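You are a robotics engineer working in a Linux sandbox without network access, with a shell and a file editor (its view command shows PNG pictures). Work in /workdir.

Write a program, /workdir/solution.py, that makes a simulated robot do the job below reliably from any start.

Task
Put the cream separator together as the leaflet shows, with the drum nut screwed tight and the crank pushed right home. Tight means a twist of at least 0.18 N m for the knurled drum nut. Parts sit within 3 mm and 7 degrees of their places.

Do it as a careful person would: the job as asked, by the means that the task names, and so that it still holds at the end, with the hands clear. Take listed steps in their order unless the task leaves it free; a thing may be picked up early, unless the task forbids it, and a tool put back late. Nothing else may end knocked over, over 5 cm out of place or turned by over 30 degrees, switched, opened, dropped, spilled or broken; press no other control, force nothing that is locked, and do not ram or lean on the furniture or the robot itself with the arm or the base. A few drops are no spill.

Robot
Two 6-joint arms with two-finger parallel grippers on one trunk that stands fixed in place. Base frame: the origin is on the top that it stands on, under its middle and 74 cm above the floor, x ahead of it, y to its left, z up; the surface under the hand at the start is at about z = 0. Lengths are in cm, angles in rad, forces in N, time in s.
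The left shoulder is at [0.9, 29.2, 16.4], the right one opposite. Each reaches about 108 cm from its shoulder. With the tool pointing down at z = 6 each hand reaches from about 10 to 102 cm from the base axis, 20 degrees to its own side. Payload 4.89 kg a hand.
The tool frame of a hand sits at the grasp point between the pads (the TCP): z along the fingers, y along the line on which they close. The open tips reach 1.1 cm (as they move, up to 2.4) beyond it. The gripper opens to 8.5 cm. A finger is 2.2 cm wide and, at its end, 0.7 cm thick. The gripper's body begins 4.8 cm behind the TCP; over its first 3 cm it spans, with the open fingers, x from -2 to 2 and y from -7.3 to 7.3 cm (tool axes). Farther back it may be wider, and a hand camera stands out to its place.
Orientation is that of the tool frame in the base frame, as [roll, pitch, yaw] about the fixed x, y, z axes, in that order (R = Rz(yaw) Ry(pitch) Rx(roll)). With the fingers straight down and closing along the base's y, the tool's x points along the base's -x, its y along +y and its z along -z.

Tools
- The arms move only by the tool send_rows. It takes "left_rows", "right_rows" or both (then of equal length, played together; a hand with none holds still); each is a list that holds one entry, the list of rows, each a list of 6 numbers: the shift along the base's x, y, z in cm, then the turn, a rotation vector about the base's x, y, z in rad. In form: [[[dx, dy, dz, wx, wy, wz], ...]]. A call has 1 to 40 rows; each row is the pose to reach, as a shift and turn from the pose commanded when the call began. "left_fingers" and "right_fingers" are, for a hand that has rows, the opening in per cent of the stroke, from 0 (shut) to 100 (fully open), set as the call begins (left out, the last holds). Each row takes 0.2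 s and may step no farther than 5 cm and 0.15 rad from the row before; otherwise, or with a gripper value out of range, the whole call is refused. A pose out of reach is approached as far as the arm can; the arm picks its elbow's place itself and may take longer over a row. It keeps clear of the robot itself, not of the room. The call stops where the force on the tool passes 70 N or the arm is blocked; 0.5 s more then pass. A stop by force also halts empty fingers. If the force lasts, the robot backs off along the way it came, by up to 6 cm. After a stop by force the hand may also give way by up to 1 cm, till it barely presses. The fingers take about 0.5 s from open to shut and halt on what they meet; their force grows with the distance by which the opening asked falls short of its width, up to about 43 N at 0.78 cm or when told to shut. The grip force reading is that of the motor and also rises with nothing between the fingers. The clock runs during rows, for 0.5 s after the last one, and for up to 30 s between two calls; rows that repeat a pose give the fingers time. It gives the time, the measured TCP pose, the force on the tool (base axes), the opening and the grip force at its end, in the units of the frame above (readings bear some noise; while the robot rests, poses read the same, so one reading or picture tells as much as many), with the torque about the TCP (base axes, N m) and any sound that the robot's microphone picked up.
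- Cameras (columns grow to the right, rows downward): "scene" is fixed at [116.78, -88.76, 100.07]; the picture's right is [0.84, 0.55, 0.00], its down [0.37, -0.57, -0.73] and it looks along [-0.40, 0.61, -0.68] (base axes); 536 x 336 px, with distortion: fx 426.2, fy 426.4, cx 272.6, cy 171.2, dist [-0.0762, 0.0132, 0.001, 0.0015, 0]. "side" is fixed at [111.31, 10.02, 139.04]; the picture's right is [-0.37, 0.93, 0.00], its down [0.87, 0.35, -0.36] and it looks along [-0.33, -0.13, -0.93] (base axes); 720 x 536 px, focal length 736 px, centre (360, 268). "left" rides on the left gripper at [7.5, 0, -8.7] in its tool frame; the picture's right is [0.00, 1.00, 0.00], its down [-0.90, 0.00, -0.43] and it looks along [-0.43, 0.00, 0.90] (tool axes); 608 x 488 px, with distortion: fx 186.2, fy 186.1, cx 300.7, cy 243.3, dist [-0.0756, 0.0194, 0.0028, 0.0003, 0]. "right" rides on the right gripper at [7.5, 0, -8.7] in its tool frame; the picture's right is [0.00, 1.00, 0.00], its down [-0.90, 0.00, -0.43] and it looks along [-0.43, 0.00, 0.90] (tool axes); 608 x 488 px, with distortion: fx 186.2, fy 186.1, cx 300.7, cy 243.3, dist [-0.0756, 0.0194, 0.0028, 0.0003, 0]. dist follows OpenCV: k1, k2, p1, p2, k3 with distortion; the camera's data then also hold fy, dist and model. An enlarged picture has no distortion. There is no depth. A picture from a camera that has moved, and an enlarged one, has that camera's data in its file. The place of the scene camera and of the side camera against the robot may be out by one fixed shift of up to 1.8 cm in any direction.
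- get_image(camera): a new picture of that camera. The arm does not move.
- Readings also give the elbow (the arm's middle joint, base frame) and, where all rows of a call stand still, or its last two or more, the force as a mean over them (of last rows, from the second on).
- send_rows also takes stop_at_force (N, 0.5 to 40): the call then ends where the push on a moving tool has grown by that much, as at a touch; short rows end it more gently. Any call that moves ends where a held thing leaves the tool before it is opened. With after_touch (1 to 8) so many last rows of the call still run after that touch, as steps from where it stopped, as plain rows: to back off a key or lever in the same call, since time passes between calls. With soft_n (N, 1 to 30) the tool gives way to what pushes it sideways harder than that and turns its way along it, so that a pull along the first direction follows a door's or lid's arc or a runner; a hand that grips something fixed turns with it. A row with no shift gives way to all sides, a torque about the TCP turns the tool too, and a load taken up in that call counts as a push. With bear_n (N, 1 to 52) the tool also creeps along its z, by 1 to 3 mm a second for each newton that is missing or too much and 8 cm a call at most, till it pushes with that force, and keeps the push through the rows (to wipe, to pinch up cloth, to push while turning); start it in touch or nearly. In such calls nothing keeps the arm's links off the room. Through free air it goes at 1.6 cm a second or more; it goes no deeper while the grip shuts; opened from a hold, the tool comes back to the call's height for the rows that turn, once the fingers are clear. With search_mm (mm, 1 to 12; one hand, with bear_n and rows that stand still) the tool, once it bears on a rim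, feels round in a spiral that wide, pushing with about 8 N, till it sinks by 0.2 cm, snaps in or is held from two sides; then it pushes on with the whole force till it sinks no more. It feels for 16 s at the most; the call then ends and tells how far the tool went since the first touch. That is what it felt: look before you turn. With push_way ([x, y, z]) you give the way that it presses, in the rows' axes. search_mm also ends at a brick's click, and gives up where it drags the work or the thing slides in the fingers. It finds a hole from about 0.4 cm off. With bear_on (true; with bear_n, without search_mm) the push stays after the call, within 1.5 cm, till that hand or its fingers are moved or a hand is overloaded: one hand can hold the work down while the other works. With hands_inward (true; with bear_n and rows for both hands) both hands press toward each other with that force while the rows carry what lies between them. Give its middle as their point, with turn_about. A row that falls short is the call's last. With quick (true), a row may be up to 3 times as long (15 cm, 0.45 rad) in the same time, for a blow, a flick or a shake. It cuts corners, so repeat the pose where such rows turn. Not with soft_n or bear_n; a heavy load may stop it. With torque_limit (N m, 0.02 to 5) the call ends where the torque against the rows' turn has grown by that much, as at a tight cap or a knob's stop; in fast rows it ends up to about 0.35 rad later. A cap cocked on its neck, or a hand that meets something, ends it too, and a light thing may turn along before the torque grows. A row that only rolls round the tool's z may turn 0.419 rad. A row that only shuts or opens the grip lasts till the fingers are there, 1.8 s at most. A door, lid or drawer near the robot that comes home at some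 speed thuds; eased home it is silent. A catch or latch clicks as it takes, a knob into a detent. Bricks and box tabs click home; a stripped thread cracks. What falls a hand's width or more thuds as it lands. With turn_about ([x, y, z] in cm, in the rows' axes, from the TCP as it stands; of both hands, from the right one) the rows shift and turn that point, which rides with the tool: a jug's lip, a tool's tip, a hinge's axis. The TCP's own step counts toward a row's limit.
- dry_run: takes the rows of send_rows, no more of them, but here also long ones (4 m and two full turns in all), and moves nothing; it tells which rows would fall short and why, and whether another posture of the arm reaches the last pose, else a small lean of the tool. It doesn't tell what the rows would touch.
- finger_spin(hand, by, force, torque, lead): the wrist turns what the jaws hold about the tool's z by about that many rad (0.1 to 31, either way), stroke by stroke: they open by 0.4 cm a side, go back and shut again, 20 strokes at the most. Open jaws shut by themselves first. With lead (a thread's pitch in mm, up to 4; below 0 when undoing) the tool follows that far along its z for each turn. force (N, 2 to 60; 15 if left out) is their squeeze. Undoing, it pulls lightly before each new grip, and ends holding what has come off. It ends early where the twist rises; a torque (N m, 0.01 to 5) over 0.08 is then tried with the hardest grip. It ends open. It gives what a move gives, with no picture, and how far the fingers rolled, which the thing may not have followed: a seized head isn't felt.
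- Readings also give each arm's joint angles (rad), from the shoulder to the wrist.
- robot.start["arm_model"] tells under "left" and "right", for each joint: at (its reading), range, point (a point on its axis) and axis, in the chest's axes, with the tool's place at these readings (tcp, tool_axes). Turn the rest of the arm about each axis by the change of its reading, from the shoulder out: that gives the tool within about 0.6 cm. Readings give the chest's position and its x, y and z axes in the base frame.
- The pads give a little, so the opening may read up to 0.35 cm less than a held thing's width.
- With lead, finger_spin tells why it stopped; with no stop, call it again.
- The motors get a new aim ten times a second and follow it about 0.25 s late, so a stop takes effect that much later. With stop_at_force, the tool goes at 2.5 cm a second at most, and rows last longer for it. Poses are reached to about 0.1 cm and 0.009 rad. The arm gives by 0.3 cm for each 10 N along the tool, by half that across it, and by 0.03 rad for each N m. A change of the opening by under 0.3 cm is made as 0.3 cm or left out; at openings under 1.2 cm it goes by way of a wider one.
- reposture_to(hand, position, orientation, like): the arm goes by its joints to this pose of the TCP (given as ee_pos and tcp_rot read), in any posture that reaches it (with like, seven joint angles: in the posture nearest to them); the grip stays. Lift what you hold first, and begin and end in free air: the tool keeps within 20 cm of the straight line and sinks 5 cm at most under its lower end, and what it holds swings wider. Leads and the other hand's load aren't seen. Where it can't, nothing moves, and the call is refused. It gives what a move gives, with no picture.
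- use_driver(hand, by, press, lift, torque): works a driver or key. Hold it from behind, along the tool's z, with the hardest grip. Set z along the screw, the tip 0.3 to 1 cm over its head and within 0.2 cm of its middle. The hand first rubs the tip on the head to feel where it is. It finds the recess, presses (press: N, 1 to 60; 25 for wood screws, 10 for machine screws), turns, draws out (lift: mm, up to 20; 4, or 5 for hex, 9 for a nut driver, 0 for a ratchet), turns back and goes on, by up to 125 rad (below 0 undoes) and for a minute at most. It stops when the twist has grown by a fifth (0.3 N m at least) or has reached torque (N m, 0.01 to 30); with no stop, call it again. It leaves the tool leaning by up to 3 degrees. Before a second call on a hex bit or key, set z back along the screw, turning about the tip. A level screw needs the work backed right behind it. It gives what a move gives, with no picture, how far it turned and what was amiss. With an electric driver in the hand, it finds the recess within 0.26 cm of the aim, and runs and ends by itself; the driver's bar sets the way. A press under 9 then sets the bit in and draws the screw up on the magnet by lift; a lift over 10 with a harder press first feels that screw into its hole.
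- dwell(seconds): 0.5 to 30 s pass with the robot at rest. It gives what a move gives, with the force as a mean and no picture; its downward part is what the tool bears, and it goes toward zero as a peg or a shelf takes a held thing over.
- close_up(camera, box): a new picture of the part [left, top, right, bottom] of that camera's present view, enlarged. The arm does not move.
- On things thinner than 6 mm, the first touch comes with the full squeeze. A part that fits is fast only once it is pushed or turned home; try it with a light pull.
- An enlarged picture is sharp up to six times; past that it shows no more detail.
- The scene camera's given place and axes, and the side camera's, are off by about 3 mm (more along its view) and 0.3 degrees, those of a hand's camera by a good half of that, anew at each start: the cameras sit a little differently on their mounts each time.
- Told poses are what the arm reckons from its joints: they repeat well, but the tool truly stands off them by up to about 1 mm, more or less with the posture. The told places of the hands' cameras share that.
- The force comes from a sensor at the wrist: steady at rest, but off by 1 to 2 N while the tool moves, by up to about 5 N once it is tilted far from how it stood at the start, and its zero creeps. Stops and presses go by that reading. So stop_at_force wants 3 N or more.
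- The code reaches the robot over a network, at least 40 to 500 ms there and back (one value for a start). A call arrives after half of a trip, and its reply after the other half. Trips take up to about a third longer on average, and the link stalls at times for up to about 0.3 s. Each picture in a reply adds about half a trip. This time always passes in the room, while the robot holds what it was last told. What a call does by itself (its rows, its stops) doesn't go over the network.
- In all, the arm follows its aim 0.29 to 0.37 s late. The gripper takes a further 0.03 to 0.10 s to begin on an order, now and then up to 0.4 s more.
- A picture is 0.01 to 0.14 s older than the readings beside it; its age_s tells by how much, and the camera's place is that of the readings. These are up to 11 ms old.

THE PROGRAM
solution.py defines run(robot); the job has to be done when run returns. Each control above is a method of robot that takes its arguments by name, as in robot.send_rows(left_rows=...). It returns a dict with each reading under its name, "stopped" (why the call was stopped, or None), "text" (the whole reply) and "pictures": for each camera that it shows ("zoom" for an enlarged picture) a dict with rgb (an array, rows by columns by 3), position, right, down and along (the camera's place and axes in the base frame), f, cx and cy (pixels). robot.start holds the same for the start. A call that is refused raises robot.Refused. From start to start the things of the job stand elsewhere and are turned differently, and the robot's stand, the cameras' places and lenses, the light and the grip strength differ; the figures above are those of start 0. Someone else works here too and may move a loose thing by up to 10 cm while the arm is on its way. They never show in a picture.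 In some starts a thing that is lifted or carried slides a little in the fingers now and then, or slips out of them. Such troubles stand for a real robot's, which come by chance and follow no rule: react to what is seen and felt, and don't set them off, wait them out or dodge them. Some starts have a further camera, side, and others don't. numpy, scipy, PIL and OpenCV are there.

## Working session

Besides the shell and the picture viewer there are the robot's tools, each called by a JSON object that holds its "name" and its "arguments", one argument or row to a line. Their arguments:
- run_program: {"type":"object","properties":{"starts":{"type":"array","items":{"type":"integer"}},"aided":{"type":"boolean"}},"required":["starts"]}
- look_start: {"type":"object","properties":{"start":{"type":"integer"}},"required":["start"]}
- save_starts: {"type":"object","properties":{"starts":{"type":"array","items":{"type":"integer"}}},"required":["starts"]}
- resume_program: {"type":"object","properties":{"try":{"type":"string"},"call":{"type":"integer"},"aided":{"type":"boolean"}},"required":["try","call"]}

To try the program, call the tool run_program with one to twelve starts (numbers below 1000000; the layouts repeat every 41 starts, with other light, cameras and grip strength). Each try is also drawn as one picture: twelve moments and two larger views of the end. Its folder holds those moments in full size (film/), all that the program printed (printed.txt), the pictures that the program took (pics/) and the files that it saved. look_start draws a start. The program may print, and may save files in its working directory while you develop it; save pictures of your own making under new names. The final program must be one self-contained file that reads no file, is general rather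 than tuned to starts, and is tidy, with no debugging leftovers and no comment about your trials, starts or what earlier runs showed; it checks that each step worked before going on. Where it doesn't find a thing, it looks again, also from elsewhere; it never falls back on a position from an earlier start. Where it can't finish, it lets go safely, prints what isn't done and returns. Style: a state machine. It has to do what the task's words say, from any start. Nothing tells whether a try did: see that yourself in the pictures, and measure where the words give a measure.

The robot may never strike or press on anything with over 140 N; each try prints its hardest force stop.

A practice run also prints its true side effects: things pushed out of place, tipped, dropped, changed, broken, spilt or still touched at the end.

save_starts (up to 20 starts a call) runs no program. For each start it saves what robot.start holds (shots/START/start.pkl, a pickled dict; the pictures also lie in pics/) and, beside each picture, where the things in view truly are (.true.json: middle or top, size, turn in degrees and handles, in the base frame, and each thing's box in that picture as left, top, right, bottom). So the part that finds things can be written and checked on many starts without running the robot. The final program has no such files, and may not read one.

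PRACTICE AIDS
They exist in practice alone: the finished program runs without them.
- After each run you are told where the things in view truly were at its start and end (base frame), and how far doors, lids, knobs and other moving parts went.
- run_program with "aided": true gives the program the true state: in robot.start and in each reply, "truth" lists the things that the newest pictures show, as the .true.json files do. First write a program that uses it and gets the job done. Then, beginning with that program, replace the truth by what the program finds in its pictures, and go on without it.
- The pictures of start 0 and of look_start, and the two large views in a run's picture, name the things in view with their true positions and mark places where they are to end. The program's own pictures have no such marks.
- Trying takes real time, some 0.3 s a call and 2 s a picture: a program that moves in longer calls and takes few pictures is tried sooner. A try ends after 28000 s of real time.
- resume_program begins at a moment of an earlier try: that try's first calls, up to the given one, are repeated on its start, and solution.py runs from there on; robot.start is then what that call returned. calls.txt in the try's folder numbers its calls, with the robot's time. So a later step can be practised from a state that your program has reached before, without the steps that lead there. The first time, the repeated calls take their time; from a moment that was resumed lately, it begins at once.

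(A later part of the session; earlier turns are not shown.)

```bash
cd /workdir/dev; ls; wc -l *.py; cat h_job.py
```

```text
_all.py
a_geom.py
b_parts.py
b_table.py
c_vis.py
d_arm.py
e1.py
e10.py
e11.py
e12.py
e13.py
e14.py
e15.py
e16.py
e17.py
e18.py
e19.py
e2.py
e20.py
e21.py
e22.py
e3.py
e4.py
e5.py
e6.py
e7.py
e8.py
e9.py
e_fix1.py
e_fix2.py
e_fix3.py
e_fix4.py
e_fix5.py
e_hand.py
ed.py
f_find.py
fl.sh
g_leaf.py
g_more.py
g_parts.py
g_plan.py
g_stand.py
geofit.py
h_job.py
lg.sh
lib0.py
mk.sh
ortho.py
t1.py
t_arm.py
t_armov.py
t_crank.py
t_crank2.py
t_det.py
t_det2.py
t_drum.py
t_fix.py
t_lean.py
t_loc0.py
t_mem.py
t_mos.py
t_mos2.py
t_plan.py
t_pour.py
t_push.py
t_rep.py
t_route.py
t_s2.py
t_seat.py
t_slide.py
t_stat.py
t_tab.py
t_v.py
t_why.py
t_x.py
ut.py
x_lib.py
y_k.py
y_pour.py
y_seat.py
y_skip.py
z_dev.py
  2395 _all.py
   267 a_geom.py
    99 b_parts.py
   151 b_table.py
   184 c_vis.py
    62 d_arm.py
    14 e1.py
    33 e10.py
    19 e11.py
    13 e12.py
    14 e13.py
    12 e14.py
    28 e15.py
    10 e16.py
    19 e17.py
    34 e18.py
    12 e19.py
    21 e2.py
    28 e20.py
    37 e21.py
    28 e22.py
    25 e3.py
    43 e4.py
    19 e5.py
     8 e6.py
    41 e7.py
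    11 e8.py
    13 e9.py
   100 e_fix1.py
    83 e_fix2.py
    64 e_fix3.py
    16 e_fix4.py
    47 e_fix5.py
   170 e_hand.py
     4 ed.py
   345 f_find.py
    15 g_leaf.py
    37 g_more.py
    48 g_parts.py
   395 g_plan.py
    13 g_stand.py
    51 geofit.py
   714 h_job.py
    67 lib0.py
    15 ortho.py
    11 t1.py
    13 t_arm.py
    10 t_armov.py
    15 t_crank.py
    19 t_crank2.py
    31 t_det.py
    25 t_det2.py
     6 t_drum.py
    13 t_fix.py
    14 t_lean.py
     9 t_loc0.py
    13 t_mem.py
    11 t_mos.py
    15 t_mos2.py
    63 t_plan.py
    24 t_pour.py
     8 t_push.py
    11 t_rep.py
    26 t_route.py
    12 t_s2.py
    19 t_seat.py
    12 t_slide.py
    14 t_stat.py
    17 t_tab.py
    24 t_v.py
    31 t_why.py
     8 t_x.py
    42 ut.py
    74 x_lib.py
     1 y_k.py
     7 y_pour.py
    18 y_seat.py
     5 y_skip.py
    94 z_dev.py
  6539 total


# --------------------------------------------------------------- the job

State = enum.Enum("State", "SURVEY CHOOSE APPROACH TIP DRAG GRIP CARRY SET_DOWN AIM INSERT TIGHTEN RELEASE PUSH_HOME "
                           "CHECK INSPECT HUNT SEARCH FIND_STAND STEP_BACK POUR FINISH END")

SIDES = {"left": 1, "right": -1}
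AREAS = {"left": np.array([(16, -3), (82, 58)]), "right": np.array([(16, -60), (82, 3)])}
SEEN = 0.33  # the share of a part's edges that a close look must confirm
TRIES = 24  # for each step
TIGHT = 0.3  # N m
THREAD = 1.5  # mm a turn
FIXTURE_ROUNDS = ((0.25, np.arange(-7.5, 8, 1.5)), (0.2, np.arange(-40, 41, 2)))
TIPPED = 0.15  # rad, of the seal on its pedestal


def raised(ring):
    """The level pose that a seal takes as its highest point is pinched, once it is tipped on its pedestal."""
    if ring.tilt < TIPPED:
        return upright(ring.p + 0.75 * Z)
    high = level(heading(-ring.axis))
    return upright(ring.p + 2.82 * (unit(high - ring.axis * (high @ ring.axis)) - high), heading(high))


class Job:
    """The state machine. Each state is a method that gives the next state."""

    def __init__(self, robot):
        self.link = Link(robot)
        self.hands = [Hand(self.link, side) for side in ("right", "left")]
        self.hand, self.onlooker = self.hands[0], Onlooker(self.link)
        self.fixtures, self.loose = [], []
        self.machine = None  # the stand with what has been put on it
        self.bench = None  # two corners (x, y) of what is known to be bench
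        self.done = 0  # steps of the leaflet
        self.stages = []  # the machine's shape before each of them
        self.tries, self.searches, self.misses, self.pours = 0, 0, 0, 0
        self.shunned, self.dragged = [], []  # poses of the tool that failed, and directions in which the part was dragged
        self.target, self.plan = None, None
        self.spot = None  # where the part was last known to be
        self.tight = False

    def run(self):
        state = State.SURVEY
        while state is not State.END:
            try:
                state = getattr(self, state.name.lower())()
            except self.link.robot.Refused as refusal:
                print("The robot refused a call:", refusal)
                state = State.END if state is State.FINISH else State.FINISH

    # ---- helpers

    @property
    def step(self):
        return STEPS[self.done]

    @property
    def way(self):
        """The direction from which the present part comes to its place."""
        return self.machine.pose.R @ self.step.way

    @property
    def drop(self):
        """How far short of its place the held part is let go."""
        return self.step.drop + self.plan.grip.drop

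    @property
    def known(self):
        return [thing for thing in [*self.fixtures, self.machine, *self.loose] if thing]

    def space(self, hand=None, without=None):
        """The room round a hand, with one thing left out."""
        hand = hand or self.hand
        other = self.hands[hand is self.hands[0]]
        return Space(hand, other.arm, other.joints if hand is self.hand else other.arm.solve(self.parking(other)),
                     [thing for thing in self.known if thing is not without])

    def travel(self, goal, opening=None, joints=None):
        """Takes the working hand to a pose by a clear way. Tells whether it got there."""
        hand = self.hand
        legs = plan_route(self.space(), goal, opening or 0.0, joints)
        if legs is None:
            return False
        hand.move(*legs, step=3.0 if hand.held else 4.5, opening=opening)
        return np.linalg.norm(hand.pose.p - goal.p) < 1 and np.linalg.norm(rotvec_of(goal.R @ hand.pose.R.T)) < 0.1

    def parking(self, hand):
        return pointing_down((29, 29 * SIDES[hand.side], 60))

    def use(self, hand):
        """Parks the working hand, if it is another, and works with this one from now on."""
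        if hand is not self.hand:
            self.travel(self.parking(self.hand))
            self.hand = hand

    def overlook(self, shift=(0, 0)):
        """Pictures of the working hand's half of the bench, from two places."""
        hand, side, sights = self.hand, SIDES[self.hand.side], []
        for x, y, middle in ((57, 32, 30), (53, 9, 13)):
            places = [pointing_down((x + shift[0] - back, (y + shift[1] - back) * side, 42)) for back in (0, 3, 6, 9)]
            postures = [self.space().posture(place, []) or (None, np.inf) for place in places]
            if self.travel(places[np.argmin([max(cost, 0.3) for _, cost in postures])], 8.5):
                sights.append([hand.look([[x + a, middle * side + y + b, 0] for a in (-15.5, 15.5) for b in (-18, 18)], 0)
                               for x in (33.5, 64) for y in (-17.5, 17.5)])
        return sights

    def look_round(self, points, height):
        """Pictures of these points from three sides, with the hand as little over this height as there is room for."""
        middle, views = (points.min(axis=0) + points.max(axis=0)) / 2 * [1, 1, 0], []
        if not self.hand.held:
            self.use(min(self.hands, key=lambda hand: abs(np.linalg.norm(middle - hand.arm.points[0]) - 50) - 25 * (hand is self.hand)))
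        hand, space = self.hand, self.space()
        body = np.vstack([gripper(8.5).points[::7], *([hand.hold(hand.held.shape.hull)] if hand.held else [])])
        inward = unit((hand.arm.points[0] - middle) * [1, 1, 0])
        for side in np.array([-2, 0, 2]) * np.sign(-wrap(hand.pose.yaw - np.pi) + 1e-6):
            for back, rise, more in itertools.product((0, 8, -8, 16), (0, 4, 9, 15), (0, -0.5, 0.5)):
                place = pointing_down(middle + back * inward + Z * (height + rise), side + more)
                posture = space.room(place(body)) > 1.5 and space.posture(place, [])
                if posture and self.travel(place, None if hand.held else 8.5, posture[0]):
                    views.append(hand.look(points))
                    break
        return views

    def find_leaflet(self, shift=(0, 0)):
        """Looks down on the leaflet's easel, which stands close to both upper arms."""
        if self.travel(pointing_down((33 + shift[0], 8 + shift[1], 52)), 8.5):
            view = TopView([self.hand.look([(x, y, 0) for x in (0, 45) for y in (-32, 48)], 0)])
            return find([leaflet], [([view], np.array([(18, -20), (48, 30)]))], (), FIXTURE_ROUNDS)
        return []

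    def onlook(self, point, *others):
        """What the scene camera shows round a point near the machine. others are shapes and poses that may hide it."""
        return self.onlooker.look(point, self.machine, [blind for hand in self.hands for blind in hand.blinds], others)

    def calibrate_camera(self):
        """Looks at the bare stand from all round to learn how the working hand's camera sits."""
        views = []
        for height, yaw in ((27, -2), (15, -2), (15, 0), (27, 0), (27, 2), (15, 2)):
            if self.travel(pointing_down(self.machine.pose.p + Z * height, yaw), 8.5):
                views.append(self.hand.look(self.machine.points, 0.5))
        self.machine.pose, self.hand.correction = calibrate(STAND, self.machine.pose, views)

    def missing(self):
        """The parts that are still to be put on and whose places aren't known."""
        wanted = [step.part for step in STEPS[self.done:]]
        for thing in self.loose:
            if thing.part in wanted:
                wanted.remove(thing.part)
        return wanted

    def retry(self, why, state=State.CHOOSE):
        """Begins the step anew with empty fingers."""
        print(f"{self.step.part.name}: {why}")
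        self.hand.held = None
        self.tries += 1
        return state if self.tries < TRIES else State.FINISH

    def holds(self):
        """Whether the fingers still stand as wide as the part."""
        hand, grip = self.hand, self.plan.grip
        if hand.slipped:
            hand.slipped = False
            hand.fingers(grip.ask)
        return abs(hand.opening - grip.width) < 0.3

    def lost(self, in_the_air=True):
        """What to do when the fingers no longer hold the part as they took it."""
        hand = self.hand
        if in_the_air and hand.opening > self.plan.grip.ask + 0.15:
            return State.SET_DOWN
        self.spot = hand.load(self.step.part.shape.middle)
        self.let_go(4)
        near = np.linalg.norm((self.spot - self.machine.pose(self.step.seat.p))[:2]) < 6
        return self.retry("it has left the fingers", State.INSPECT if near else State.HUNT)

    def engaged(self, thing):
        """Whether a thing has got hold of its place on the machine, or is just about to."""
        step, pose = self.step, self.machine.pose.inv() @ thing.pose
        out = (pose.p - step.seat.p) @ step.way
        return (out < step.mouth - 0.1 and np.linalg.norm(pose.p - step.seat.p - out * step.way) < 0.5
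                and pose.tilt < 0.25 and (not thing.part.period or abs(wrap(pose.yaw - step.seat.yaw)) < 0.3))

    def handling(self, thing):
        """A search for the ways to bring this thing to its place; the working hand's space comes first in it."""
        spaces = [self.space(hand, thing) for hand in sorted(self.hands, key=lambda hand: hand is not self.hand)]
        return Handling(spaces, self.step, self.machine.pose, thing.pose.R, free_spots(spaces[0], thing, self.bench))

    def best_grasp(self, thing, hands=1, grips=None):
        """The best way to take a thing with the working hand, or with either of two; its cost is that of the whole way."""
        sunk = thing.sunk(self.fixtures, 0.2)
        thing.pose = thing.pose.shifted(Z * sunk * (0 < sunk < 0.45))
        search, grips = self.handling(thing), grips or thing.part.grips
        if self.on_pedestal(thing):
            thing, grips = Thing(seal, raised(thing.pose)), RAISED_WALL if thing.pose.tilt > TIPPED else grips
        for rank, space in enumerate(search.spaces[:hands]):
            search.take(space, thing, grips, 0.5 * rank, shunned=self.shunned)
        plan = search.solve()
        if plan:
            plan.cost = search.cost
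        return plan

    def best_set_down(self):
        """Where to put the held thing down so that the next grasp gets further; else, where to put it down at all."""
        hand, grip = self.hand, self.plan.grip
        search, shape = self.handling(Thing(self.step.part, hand.load)), self.step.part.shape
        search.put(search.spaces[0], grip, hand.hold)
        poses = [resting(shape, turn(Z * yaw) @ DOWN @ hand.hold.R, 1.0) for yaw in np.arange(8) * FULL / 8]
        poses = [pose.shifted(spot - pose(shape.middle) * [1, 1, 0]) for pose in poses for spot, _ in search.spots]
        return search.solve() or search.aside or plan_release(search.spaces[0], grip, hand.hold, poses, 3 * Z, hand.joints)

    def on_pedestal(self, thing):
        return thing.part is seal and any(fixture.part is pedestal and np.linalg.norm(thing.middle - fixture.middle) < 1.6
                                          for fixture in self.fixtures)

    def measure(self, thing):
        """Looks closely at a thing under the hand and notes its pose. Tells whether it is there."""
        hand, space = self.hand, self.space(without=thing)
        others = beside(thing, self.known)
        views, spin = [hand.look(thing.points, 1.2)], 0.1 * bool(thing.part.period)
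        fit = fit_anew(thing.shape, thing.pose, views, (0.5, 0.5, 0.1, 0.1, 0.1, spin), others, thing.pose.R)
        if fit.support < SEEN * 0.7:
            return False
        levels = [*space.floor(fit.pose(thing.shape.hull)), 1.7 if thing.part in (seal, disc, brass_cone) else 0.0]
        rest = min(levels, key=lambda height: abs(height - fit.pose.p[2]))
        if fit.pose.tilt < 0.2 and abs(rest - fit.pose.p[2]) < 0.4:
            flat = Pose(fit.pose.p + views[0].rays(views[0].project(fit.pose.p)) * (rest - fit.pose.p[2])
                        / views[0].rays(views[0].project(fit.pose.p))[2], swing(fit.pose.axis, Z) @ fit.pose.R)
            level_fit = fit_shape(thing.shape, flat, views, (0.2, 0.2, 0.02, 0, 0, spin), others)
            if level_fit.support > max(fit.support - 0.07, SEEN):
                thing.pose = level_fit.pose
                return True
        for yaw in (1.2, -1.2, 0.6, -0.6):
            aside = hand.pose.turned(turn(Z * yaw), thing.middle)
            joints = hand.arm.solve(aside, hand.joints)
            if joints is not None and self.travel(aside, joints=joints):
                views.append(hand.look(fit.pose(thing.shape.hull), 1.0))
                break
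        fit = fit_anew(thing.shape, fit.pose, views, (0.4, 0.4, 0.4, 0.1, 0.1, spin), others, fit.pose.R)
        thing.pose = fit.pose
        return fit.support > SEEN

    def recheck(self, sights):
        """Follows the known loose things that have been shifted a little, and forgets those that are gone."""
        for thing in list(self.loose):
            views = [view for view in itertools.chain(*sights) if view.shows(view.project(thing.pose(thing.shape.hull))).all()]
< truncated lines 411-603 >
...lan = plan_seating(self.space(), self.plan.grip, hand.hold, step, self.machine.pose, hand.joints)
        if plan is None:
            return State.SET_DOWN
        self.plan = plan
        arrived = self.travel(plan.tool.shifted(self.way * (step.travel - self.drop + 0.5)), joints=plan.joints)
        if not self.holds():
            return self.lost()
        return State.AIM if arrived else State.SET_DOWN

    def set_down(self):
        """Puts the part on a free spot, to take it anew. One that has slid out of its grip goes down by feel."""
        hand, thing = self.hand, self.hand.held
        plan = self.best_set_down()
        if plan is None:
            return State.FINISH
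        self.travel(plan.tool.shifted(Z * (2 if self.holds() else 5)), joints=plan.joints)
        aimed, sure = plan.tool @ hand.hold, self.holds()
        if hand.opening < plan.grip.ask + 0.15:
            return self.lost()
        sure = sure and self.see_load()
        goal = aimed @ hand.hold.inv() if sure else plan.tool
        hand.creep(goal.shifted((hand.pose.p - goal.p) * [1, 1, 0] - Z * 1.2), Z, [1.2], force=3.0)
        thing.pose, self.spot = hand.load, hand.load(thing.shape.middle)
        sure = sure and self.holds() and thing.part.at_rest(thing.pose.R)
        self.let_go(5)
        self.loose += [thing] if sure else []
        return self.retry("put down to be taken anew", State.CHOOSE if sure else State.HUNT)

    def see_load(self, views=()):
        """Looks how the held thing sits in the fingers. Tells whether it shows there."""
        hand, thing, others = self.hand, self.hand.held, [(self.machine.shape, self.machine.pose)]
        views, best = [hand.look(hand.load(thing.shape.hull), 0.9), *views], Fit(hand.load)
        tool, pads = hand.pose, hand.pose(Z * (tip_reach(hand.opening) - 0.5))
        for shift, angle in [(0, 0), (0.6, 0), (0, 0.2), (0, -0.2), (1.2, 0), (0.6, 0.4), (0.6, -0.4)]:
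            start = hand.load.shifted(-Z * shift).turned(turn(tool.R[:, 1] * angle), pads)
            fit = fit_shape(thing.shape, start, views, (0.3, 0.1, 0.2, 0.04, 0.1, 0.06), others, frame=tool.R)
            best = fit if fit.support > best.support + 0.03 else best
            if best.support > SEEN * 1.5:
                break
        hand.hold = tool.inv() @ best.pose
        return best.support > SEEN * 0.8

    def aim(self):
        """Looks at the part and the machine, and sets the part right before its place."""
        hand, step, machine = self.hand, self.step, self.machine
        top = machine.points[np.linalg.norm(machine.points - hand.load.p, axis=1) < 16]
        fit = fit_shape(machine.shape, machine.pose, [hand.look(top, 0.5)], (0.25, 0.25, 0.03, 0, 0, 0.01),
                        [(hand.held.shape, hand.load)])
        if fit.support > SEEN * 0.7:
            machine.pose = fit.pose
        elif fit.count > 60 and self.misses % 2 == 0:
            return State.FIND_STAND
        seen = self.see_load(self.onlook(hand.load.p - 2 * self.way, (hand.held.shape, hand.load)))
        if not self.holds() or not seen:
            return self.lost()
        seat = machine.pose @ step.seat.shifted(step.way * self.drop)
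        spin = heading(seat.R.T @ hand.load.R[:, 0])
        spin -= wrap(spin, step.part.period) if step.part.period else 0.0
        goal = seat @ Pose(R=turn(Z * spin)) @ hand.hold.inv()
        if np.linalg.norm(rotvec_of(goal.R @ self.plan.tool.R.T)) > 0.15:
            return State.CARRY
        self.plan.tool = goal
        return State.INSERT

    def short(self):
        """How far the held part is from where it is to be let go."""
        return float((self.hand.load.p - (self.plan.tool @ self.hand.hold).p) @ self.way)

    def insert(self):
        """Lowers the part by feel, and presses it home."""
        hand, step, way = self.hand, self.step, self.way
        goal = self.plan.tool.shifted(-way * 0.25)
        hand.creep(goal, way, [step.mouth - self.drop + 0.25])
        if not self.holds():
            return self.lost(in_the_air=False)
        if step.part is drum and 0.3 < self.short() < 1.2:
            self.turn_onto_spindle()
        elif self.short() > 0.3:
            hand.bear(-way, 8, search_mm=3)
            if self.short() > 0.3 and self.holds():
                hand.creep(goal.shifted(hand.pose.p - goal.p - way * ((hand.pose.p - goal.p) @ way)), way, force=6.0)
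        if not self.holds():
            return self.lost(in_the_air=False)
        if self.short() > 0.3:
            hand.move(hand.pose.shifted(way * (step.travel - self.drop - self.short())), step=1.5)
            if not self.holds():
                return self.lost(in_the_air=False)
            self.misses += 1
            print(f"{step.part.name}: it doesn't go on")
            return State.AIM if self.misses % 3 else State.SET_DOWN
        if step.press:
            hand.bear(-way, step.press)
        return State.TIGHTEN if step.part is nut else State.RELEASE

    def turn_onto_spindle(self):
        """Turns the drum bottom under a light push till its square socket drops onto the spindle."""
        hand = self.hand
        for _ in range(6):
            start = hand.pose
            hand.play([start.turned(turn(-Z * 0.04 * (i + 1))) for i in range(8)], bear_n=5, torque_limit=0.1)
            if self.short() < 0.65 or not self.holds():
                break
        hand.move(hand.pose.turned(turn(Z * 0.05)))
        hand.bear(-Z, 8)

    def tighten(self):
        """Starts the nut on its thread, takes it at its full depth, and spins it down till it is tight.

        A nut that lies the wrong way up slides down its thread and never gets tight.
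        """
        hand, start, thing = self.hand, self.hand.pose, self.hand.held
        hand.play([start.turned(turn(-Z * 0.14 * (i + 1))) for i in range(27)], bear_n=5, torque_limit=0.15)
        thing.pose = hand.load
        high = max(thing.pose.p[2] - self.machine.pose(self.step.seat.p)[2], 0)
        above = hand.pose(Z * tip_reach(hand.opening))[2] - thing.pose.p[2] - 0.25
        if above > 0.1:
            hand.fingers(self.plan.grip.open)
            hand.move(hand.pose.shifted(-Z * above), step=0.5)
        for _ in range(int(high * 10 / THREAD * FULL / 14 + 1.8)):
            reply = self.link.call("finger_spin", hand=hand.side, by=14, force=25, torque=TIGHT, lead=THREAD)
            self.tight = "torque asked" in reply["text"]
            if self.tight:
                break
        self.let_go(3)
        if self.tight:
            return State.CHECK
        self.tries += 5
        if high > 0.25:
            return self.retry("it doesn't get tight", State.INSPECT)
        thing.pose = thing.pose.turned(turn(X * np.pi), thing.middle)
        self.loose.append(thing)
        return self.retry("it lies the wrong way up")

    def release(self):
        self.let_go(5)
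        return State.PUSH_HOME if self.step.part is crank else State.CHECK

    def push_home(self):
        """Pushes the crank onto its shaft with the shut fingers, and eases them off again."""
        way, seat, back = self.way, self.machine.pose @ self.step.seat, self.step.mouth + 0.6
        plans = filter(None, [plan_push(self.space(hand), seat(X * 2.4), way, back) for hand in self.hands])
        plan = min(plans, key=lambda plan: plan.cost + 1.5 * (plan.hand is not self.hand), default=None)
        if plan:
            self.loose.append(Thing(crank, seat.shifted(way * self.step.drop)))
            self.use(plan.hand)
            arrived = self.travel(plan.tool.shifted(way * back), 0.0, plan.joints)
            self.loose.pop()
            if arrived:
                hand = self.hand
                hand.creep(plan.tool.shifted(-way * 0.4), way, [self.step.drop + 0.4])
                hand.bear(-way, 10)
                hand.play([hand.pose.shifted(way * out) for out in (0.05, 0.1, 0.15, 0.2, 0.3, 0.4, 0.6, 1, 1.5, 2, 2.5, 2.5)])
        return State.CHECK

    def sits(self, views):
        """Whether the pictures show the part in its place, rather than short of it, or what it would hide there."""
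        step, machine = self.step, self.machine
        free = np.r_[0.08 + 0.15 * step.way, 0.02, 0.02, 0.03 * bool(step.part.period)]
        seat, others = machine.pose @ step.seat, [(machine.shape, machine.pose)]
        fits = [fit_shape(step.part.shape, seat.shifted(self.way * out), views, free, others, frame=machine.pose.R)
                for out in (0, 0.5, 1.0)]
        fit = max(fits, key=lambda fit: fit.support + 0.02 * (fit is fits[0]))
        bare, covered = (fit_shape(machine.shape, machine.pose, views, np.zeros(6), others, (0.06,))
                         for others in ([], [(step.part.shape, fit.pose)]))
        hidden = (bare.support * bare.count - covered.support * covered.count) / max(bare.count - covered.count, 30)
        return (fit.support > max(SEEN * 0.8, hidden) and np.linalg.norm(fit.pose.p - seat.p) < 0.28
                and np.linalg.norm(rotvec_of(fit.pose.R @ seat.R.T)) < 0.1 and (self.tight or step.part is not nut))

    def next_step(self):
        self.stages.append(self.machine.shape)
        self.machine.shape = self.machine.shape.joined(self.step.part.shape, self.step.seat)
        self.done, self.tries, self.misses, self.shunned, self.dragged = self.done + 1, 0, 0, [], []
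        return State.CHOOSE if self.done < len(STEPS) else State.FINISH

    def check(self):
        """Looks whether the part that was just let go sits in its place."""
        shape, seat = self.step.part.shape, self.machine.pose @ self.step.seat
        views = [self.hand.look(seat(shape.hull), 1.2), *self.onlook(seat.p, (shape, seat))]
        return self.next_step() if self.sits(views) else State.INSPECT

    def inspect(self):
        """Looks from several sides whether the part is on the machine, in its place or on its way there."""
        step, machine = self.step, self.machine
        seat = machine.pose @ step.seat
        outline = np.vstack([seat.shifted(self.way * out)(step.part.shape.hull) for out in (0, step.travel)])
        views = self.look_round(outline, max(machine.top, outline[:, 2].max()) + 5)
        views += self.onlook(seat.p, (step.part.shape, seat))
        if self.sits(views):
            return self.next_step()
        things = [settle(Thing(step.part, seat.shifted(self.way * out)), views, self.known, WIDE[1:])
                  for out in np.arange(0.3, step.travel, 0.6)]
        thing = max(things, key=lambda thing: thing.support * ((thing.pose.p - seat.p) @ self.way > -0.2))
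        if thing.support > SEEN * 1.3 and (thing.pose.p - seat.p) @ self.way > -0.2:
            self.loose.append(thing)
            return self.retry("it doesn't sit in its place")
        self.spot = seat.p
        return self.retry("it isn't in its place", State.HUNT)

    def hunt(self):
        """Looks round the spot where the part was last known to be, for it and for what it may have knocked aside."""
        part, area = self.step.part, self.spot[:2] + 13 * AROUND
        under = np.vstack([thing.points for thing in self.known if thing.part is not leaflet])
        top = under[np.linalg.norm(under[:, :2] - self.spot[:2], axis=1) < 13, 2].max(initial=0)
        corners = np.array([(x, y, z) for x in area[:, 0] for y in area[:, 1] for z in (0, 0.5 * top)])
        sights = [[view] for view in self.look_round(corners, max(top + 12, 26))]
        before = self.missing()
        self.recheck(sights)
        for other in [part] + [other for other in set(self.missing()) if self.missing().count(other) > before.count(other)]:
            self.gather(other, sights, area)
        return State.CHOOSE

    def search(self):
        """Looks over the whole bench for the part, each time from other places."""
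        shift = ((0, 0), (-7, -6), (6, 5), (7, -7), (-6, 6))[self.searches % 5]
        self.searches += 1
        for hand in sorted(self.hands, key=lambda hand: hand is not self.hand):
            self.use(hand)
            sights = self.overlook(shift)
            self.recheck(sights)
            if self.gather(self.step.part, sights, AREAS[hand.side]):
                return State.CHOOSE
        self.tries += 2
        return self.retry("not found", State.INSPECT)

    def find_stand(self):
        """Looks for the machine round its old place, where it doesn't show."""
        machine, area = self.machine, self.machine.pose.p[:2] + 12 * AROUND
        corners = np.array([(x, y, 0) for x in area[:, 0] for y in area[:, 1]])
        views = self.look_round(corners, machine.top + 16)
        tops = [TopView([view], machine.top / 2, area + 12 * AROUND) for view in views]
        axes = [turn(Z * yaw) @ machine.pose.R for yaw in np.arange(-0.7, 0.71, 0.07)]
        poses = scan(Part("machine", machine.shape, period=FULL), tops, area, axes, (0.0,)) if views else []
        fits = [fit_shape(machine.shape, pose, views, (0.4, 0.4, 0.02, 0, 0, 0.05), blurs=WIDE) for pose in [machine.pose, *poses]]
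        machine.pose = max(fits, key=lambda fit: fit.support).pose
        self.misses += 1
        return State.CARRY if self.holds() else self.lost()

    def step_back(self):
        """Takes the chamber off again, where the float lies in it so that no finger fits beside it."""
        self.loose.remove(self.target)
        self.done, self.pours, self.machine.shape = self.done - 1, self.pours + 1, self.stages.pop()
        self.target = Thing(chamber, self.machine.pose @ self.step.seat)
        self.loose.append(self.target)
        self.plan = self.best_grasp(self.target, 2, [TO_POUR])
        if self.plan is None:
            return State.CHOOSE
        self.use(self.plan.hand)
        return State.GRIP

    def pour(self):
        """Rolls the held chamber over, low over a free spot, and back again."""
        hand, space = self.hand, self.space()
        plan = plan_pour(space, hand.hold, free_spots(space, Thing(chamber, hand.load), self.bench))
        if plan and self.travel(plan.tool, joints=plan.joints):
            rolls = [plan.tool @ Pose(R=turn(Z * angle)) for angle in np.linspace(0, -np.copysign(2.8, plan.joints[5]), 13)]
            hand.move(rolls[1:])
            self.link.call("dwell", seconds=1.0)
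            hand.move([pose.shifted(Z * 4) for pose in rolls[::-1]])
        return State.CARRY if self.holds() else self.lost()

    def finish(self):
        """Lets go of what is held, takes the hands away and tells what isn't done."""
        hand = self.hand
        if hand.held:
            lowest = hand.load(hand.held.shape.hull)[:, 2].min()
            hand.creep(hand.pose.shifted(-Z * lowest), Z, force=3.0)
            self.let_go(6)
        self.travel(self.parking(hand))
        left = [step.part.name for step in STEPS[self.done:]]
        print("Not put on: " + ", ".join(left) if left else "The separator is put together.")
        return State.END


def run(robot):
    Job(robot).run()
```

```bash
cd /workdir/dev; sed -n 245,445p h_job.py
```

```text
        """Follows the known loose things that have been shifted a little, and forgets those that are gone."""
        for thing in list(self.loose):
            views = [view for view in itertools.chain(*sights) if view.shows(view.project(thing.pose(thing.shape.hull))).all()]
            fit = fit_shape(thing.shape, thing.pose, views, (0.03, 0.03, 0.03, 0.01, 0.01, 0.01), beside(thing, self.known), (0.07,))
            if fit.count > 60 and fit.support < SEEN * 0.8:
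                if settle(thing, views, self.known, WIDE[:4]).support < SEEN * 1.2:
                    self.loose.remove(thing)

    def gather(self, part, sights, area):
        """Looks for a part in an area, however it lies, and makes sure of it from close by. Tells whether it is there."""
        found = locate(part, sights, area, self.known)[:3] if sights else []
        for thing in found:
            if thing.support > SEEN * 0.6:
                self.loose.append(thing)
                views, spot = self.look_round(thing.points, thing.top + 5), thing.middle
                self.loose.remove(thing)
                rivals = [settle(other, views, self.known) for other in found if np.linalg.norm(other.middle - spot) < 2.5]
                best = max(rivals, key=lambda rival: rival.support)
                if best.support > SEEN:
                    self.loose.append(best)
                    return True
        return False

    def stand_off(self, plan, thing, distance):
        """Takes the open hand to where its finger tips are this far short of the thing."""
        out = plan.grip.way_out(plan.tool)
        inside = (thing.points @ out).max() - (plan.tool(gripper(plan.grip.open).hull) @ out).min()
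        return self.travel(plan.tool.shifted(out * (min(inside, 3.5) + distance)), plan.grip.open, plan.joints)

    def reach_for(self, plan, thing):
        """Brings the open fingers round a thing. Tells whether they got there."""
        hand, out = self.hand, plan.grip.way_out(plan.tool)
        if not self.stand_off(plan, thing, 1.0):
            return False
        for force in (4.0, 5.0):
            hand.creep(plan.tool, out, force=force)
            if np.linalg.norm(hand.pose.p - plan.tool.p) < 0.2:
                return True
        hand.move(hand.pose.shifted(out * 3), step=1.5)
        return False

    def poke(self, thing, grips, stroke):
        """Sets the shut fingers by a thing, as one of grips tells, and makes a gentle stroke. Gives how far they got."""
        hand, space = self.hand, self.space(without=thing)
        plans = filter(None, (plan_grasp(space, thing, tool, grip) for _, tool, grip in grasps(thing, grips)))
        plan = min(plans, key=lambda plan: plan.cost, default=None)
        if plan is None or not self.reach_for(plan, thing):
            return np.zeros(3)
        hand.play([plan.tool.shifted(stroke * share) for share in np.arange(1, 13) / 12], stop_at_force=4.0)
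        reached = hand.pose.p - plan.tool.p
        hand.move(hand.pose.shifted(0.3 * (Z - unit(stroke) * [1, 1, 0])), hand.pose.shifted(Z * 3), step=1.5)
        return reached

    def let_go(self, distance):
        """Opens the fingers and draws them off."""
        hand, grip = self.hand, self.plan.grip
        hand.fingers(grip.open)
        hand.held = None
        hand.move(hand.pose.shifted(grip.way_out(hand.pose) * distance), step=2.0)

    # ---- states

    def survey(self):
        """Finds the stand, learns both cameras' places on it, and finds all other things."""
        right, left = self.hands
        self.use(left)
        for shift in ((0, 0), (-6, -5), (5, 6)):
            self.fixtures, sights = self.fixtures or self.find_leaflet(shift), {}
            for hand in (left, right):
                self.use(hand)
                sights[hand] = self.overlook(shift)
            middle = [TopView(views[-1]) for views in sights.values() if views]
            found = find([stand], [(middle, np.array([(30, -20), (75, 32)]))], self.fixtures)
            if found:
                break
        else:
            return State.FINISH
        self.machine, halves = found[0], {}
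        for hand in (left, right):
            self.use(hand)
            self.calibrate_camera()
            for view in itertools.chain(*sights[hand]):
                view.camera = view.camera @ hand.correction
            halves[hand] = [TopView(views) for views in sights[hand]]
        for part, hand, area, rounds in ((mat, left, [(35, 15), (70, 55)], FIXTURE_ROUNDS),
                                         (tray, right, [(25, -50), (55, -10)], FIXTURE_ROUNDS),
                                         (tub, left, [(10, 40), (50, 80)], [(0.1, FIXTURE_ROUNDS[0][1])])):
            self.fixtures += find([part], [(halves[hand], np.array(area))], self.fixtures, rounds)
        self.fixtures += [Thing(pedestal, thing.pose) for thing in self.fixtures if thing.part is tray]
        self.loose = find(self.missing(), [(halves[hand], AREAS[hand.side]) for hand in self.hands], self.known)
        for hand in self.hands:
            for part in self.missing():
                self.gather(part, sights[hand], AREAS[hand.side])
        under = np.vstack([thing.points[:, :2] for thing in self.known if thing.part is not tub])
        self.bench = np.array([under.min(axis=0) - [0, 4], under.max(axis=0) + [0, 4]])
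        return State.CHOOSE

    def choose(self):
        """Picks the thing, the hand and the grasp for the present step."""
        things = [thing for thing in self.loose if thing.part is self.step.part]
        if not things:
            return State.SEARCH
        on_machine = [thing for thing in things if self.machine.shape.distance(self.machine.pose, thing.points[::5]).min() < 0.6]
        things, options = on_machine or things, []
        if self.step.part is crank and self.engaged(things[0]):
            self.loose.remove(things[0])
            return State.PUSH_HOME
        for thing in sorted(things, key=lambda thing: thing.pose.tilt + 0.01 * np.linalg.norm(thing.middle - self.machine.middle)):
            plan = self.best_grasp(thing, hands=2)
            options += [(thing, plan)] if plan else []
            if plan and plan.cost < 2:
                break
        if not options:
            self.target = things[0]
            return State.STEP_BACK if on_machine and self.step.part is milk_float and self.pours < 3 else State.DRAG
        self.target, self.plan = min(options, key=lambda option: option[1].cost)
        self.use(self.plan.hand)
        return State.APPROACH

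    def approach(self):
        """Goes over the thing, looks whether and just how it lies there, and plans the grasp anew."""
        thing, plan = self.target, self.plan
        if not self.stand_off(plan, thing, 3.5):
            self.shunned.append(plan.tool)
            return self.retry("no way to it", State.CHOOSE if len(self.shunned) % 3 else State.DRAG)
        if not self.measure(thing):
            self.loose.remove(thing)
            self.spot = thing.middle
            return self.retry("it isn't where it was", State.HUNT)
        self.plan = self.best_grasp(thing)
        if self.on_pedestal(thing) and (self.plan is None or thing.pose.tilt < TIPPED):
            self.shunned += [plan.tool] * bool(self.tries)
            return State.TIP
        return State.GRIP if self.plan else self.retry("no way to take it")

    def tip(self):
        """Nudges the seal's rim off its pedestal and presses it down, so that the far side rises and a finger fits inside."""
        hand, ring = self.hand, self.target
        ring.pose = upright(np.r_[ring.pose.p[:2], LEVELS[2]])
        pinch = self.best_grasp(ring)
        if pinch is None:
            return self.retry("no way to take it")
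        high = pinch.tool(Z * tip_reach(0.5) + X * 1.1 * np.sign(-pinch.tool.R[2, 0])) - ring.pose.p
        ring.pose = upright(ring.pose.p, heading(-high))
        out = ring.pose.R[:, 0]
        nudged = self.poke(ring, BEHIND_RIM, 1.2 * out)
        ring.pose = ring.pose.shifted(out * max(nudged @ out - 0.3, 0))
        if not self.poke(ring, ON_RIM, 0.2 * out - 0.9 * Z).any():
            self.shunned.append(pinch.tool)
            return self.retry("no way to tip it")
        ring.pose = ring.pose.turned(turn(np.cross(Z, out) * 0.28))
        self.plan, self.tries = pinch, self.tries + 1
        return State.APPROACH if self.tries < TRIES else State.FINISH

    def drag(self):
        """Drags a thing that the fingers can't get round toward free ground."""
        thing = self.target
        options = filter(None, [plan_drag(self.space(hand, thing), thing, self.bench, self.dragged) for hand in self.hands])
        plan, way = min(options, key=lambda option: option[0].cost + (option[0].hand is not self.hand), default=(None, None))
        if plan:
            self.use(plan.hand)
            self.dragged.append(way)
            if self.travel(plan.tool.shifted(Z * 2.5), 0.0, plan.joints):
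                hand = self.hand
                hand.creep(plan.tool.shifted(-Z * 0.8), Z, force=3.0)
                hand.play([hand.pose.shifted(way * 0.4 * (i + 1)) for i in range(10)], bear_n=4, soft_n=8)
                hand.move(hand.pose.shifted(Z * 4), step=1.5)
        self.loose.remove(thing)
        self.spot = thing.middle
        return self.retry("there is no room to take it", State.HUNT)

    def grip(self):
        """Takes the thing and lifts it clear."""
        hand, thing, plan = self.hand, self.target, self.plan
        self.loose.remove(thing)
        reached = self.reach_for(plan, thing)
        if reached:
            hand.fingers(plan.grip.ask)
        if not reached or not self.holds():
            if reached:
                self.let_go(4)
            self.loose.append(thing)
            self.shunned.append(plan.tool)
            return self.retry("the fingers missed it", State.CHOOSE if len(self.shunned) % 3 else State.DRAG)
        hand.held, hand.hold = thing, hand.pose.inv() @ plan.tool @ plan.hold
        if thing.part is nut and self.engaged(thing):
            return State.TIGHTEN
        hand.move(hand.pose.shifted(Z * 2.5), step=1.0)
        if not self.holds():
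            return self.lost(in_the_air=False)
        return State.POUR if plan.grip is TO_POUR else State.CARRY

    def carry(self):
        """Brings the part before its place, if it can go there as it is held."""
        hand, step = self.hand, self.step
        plan = plan_seating(self.space(), self.plan.grip, hand.hold, step, self.machine.pose, hand.joints)
        if plan is None:
            return State.SET_DOWN
        self.plan = plan
        arrived = self.travel(plan.tool.shifted(self.way * (step.travel - self.drop + 0.5)), joints=plan.joints)
        if not self.holds():
```

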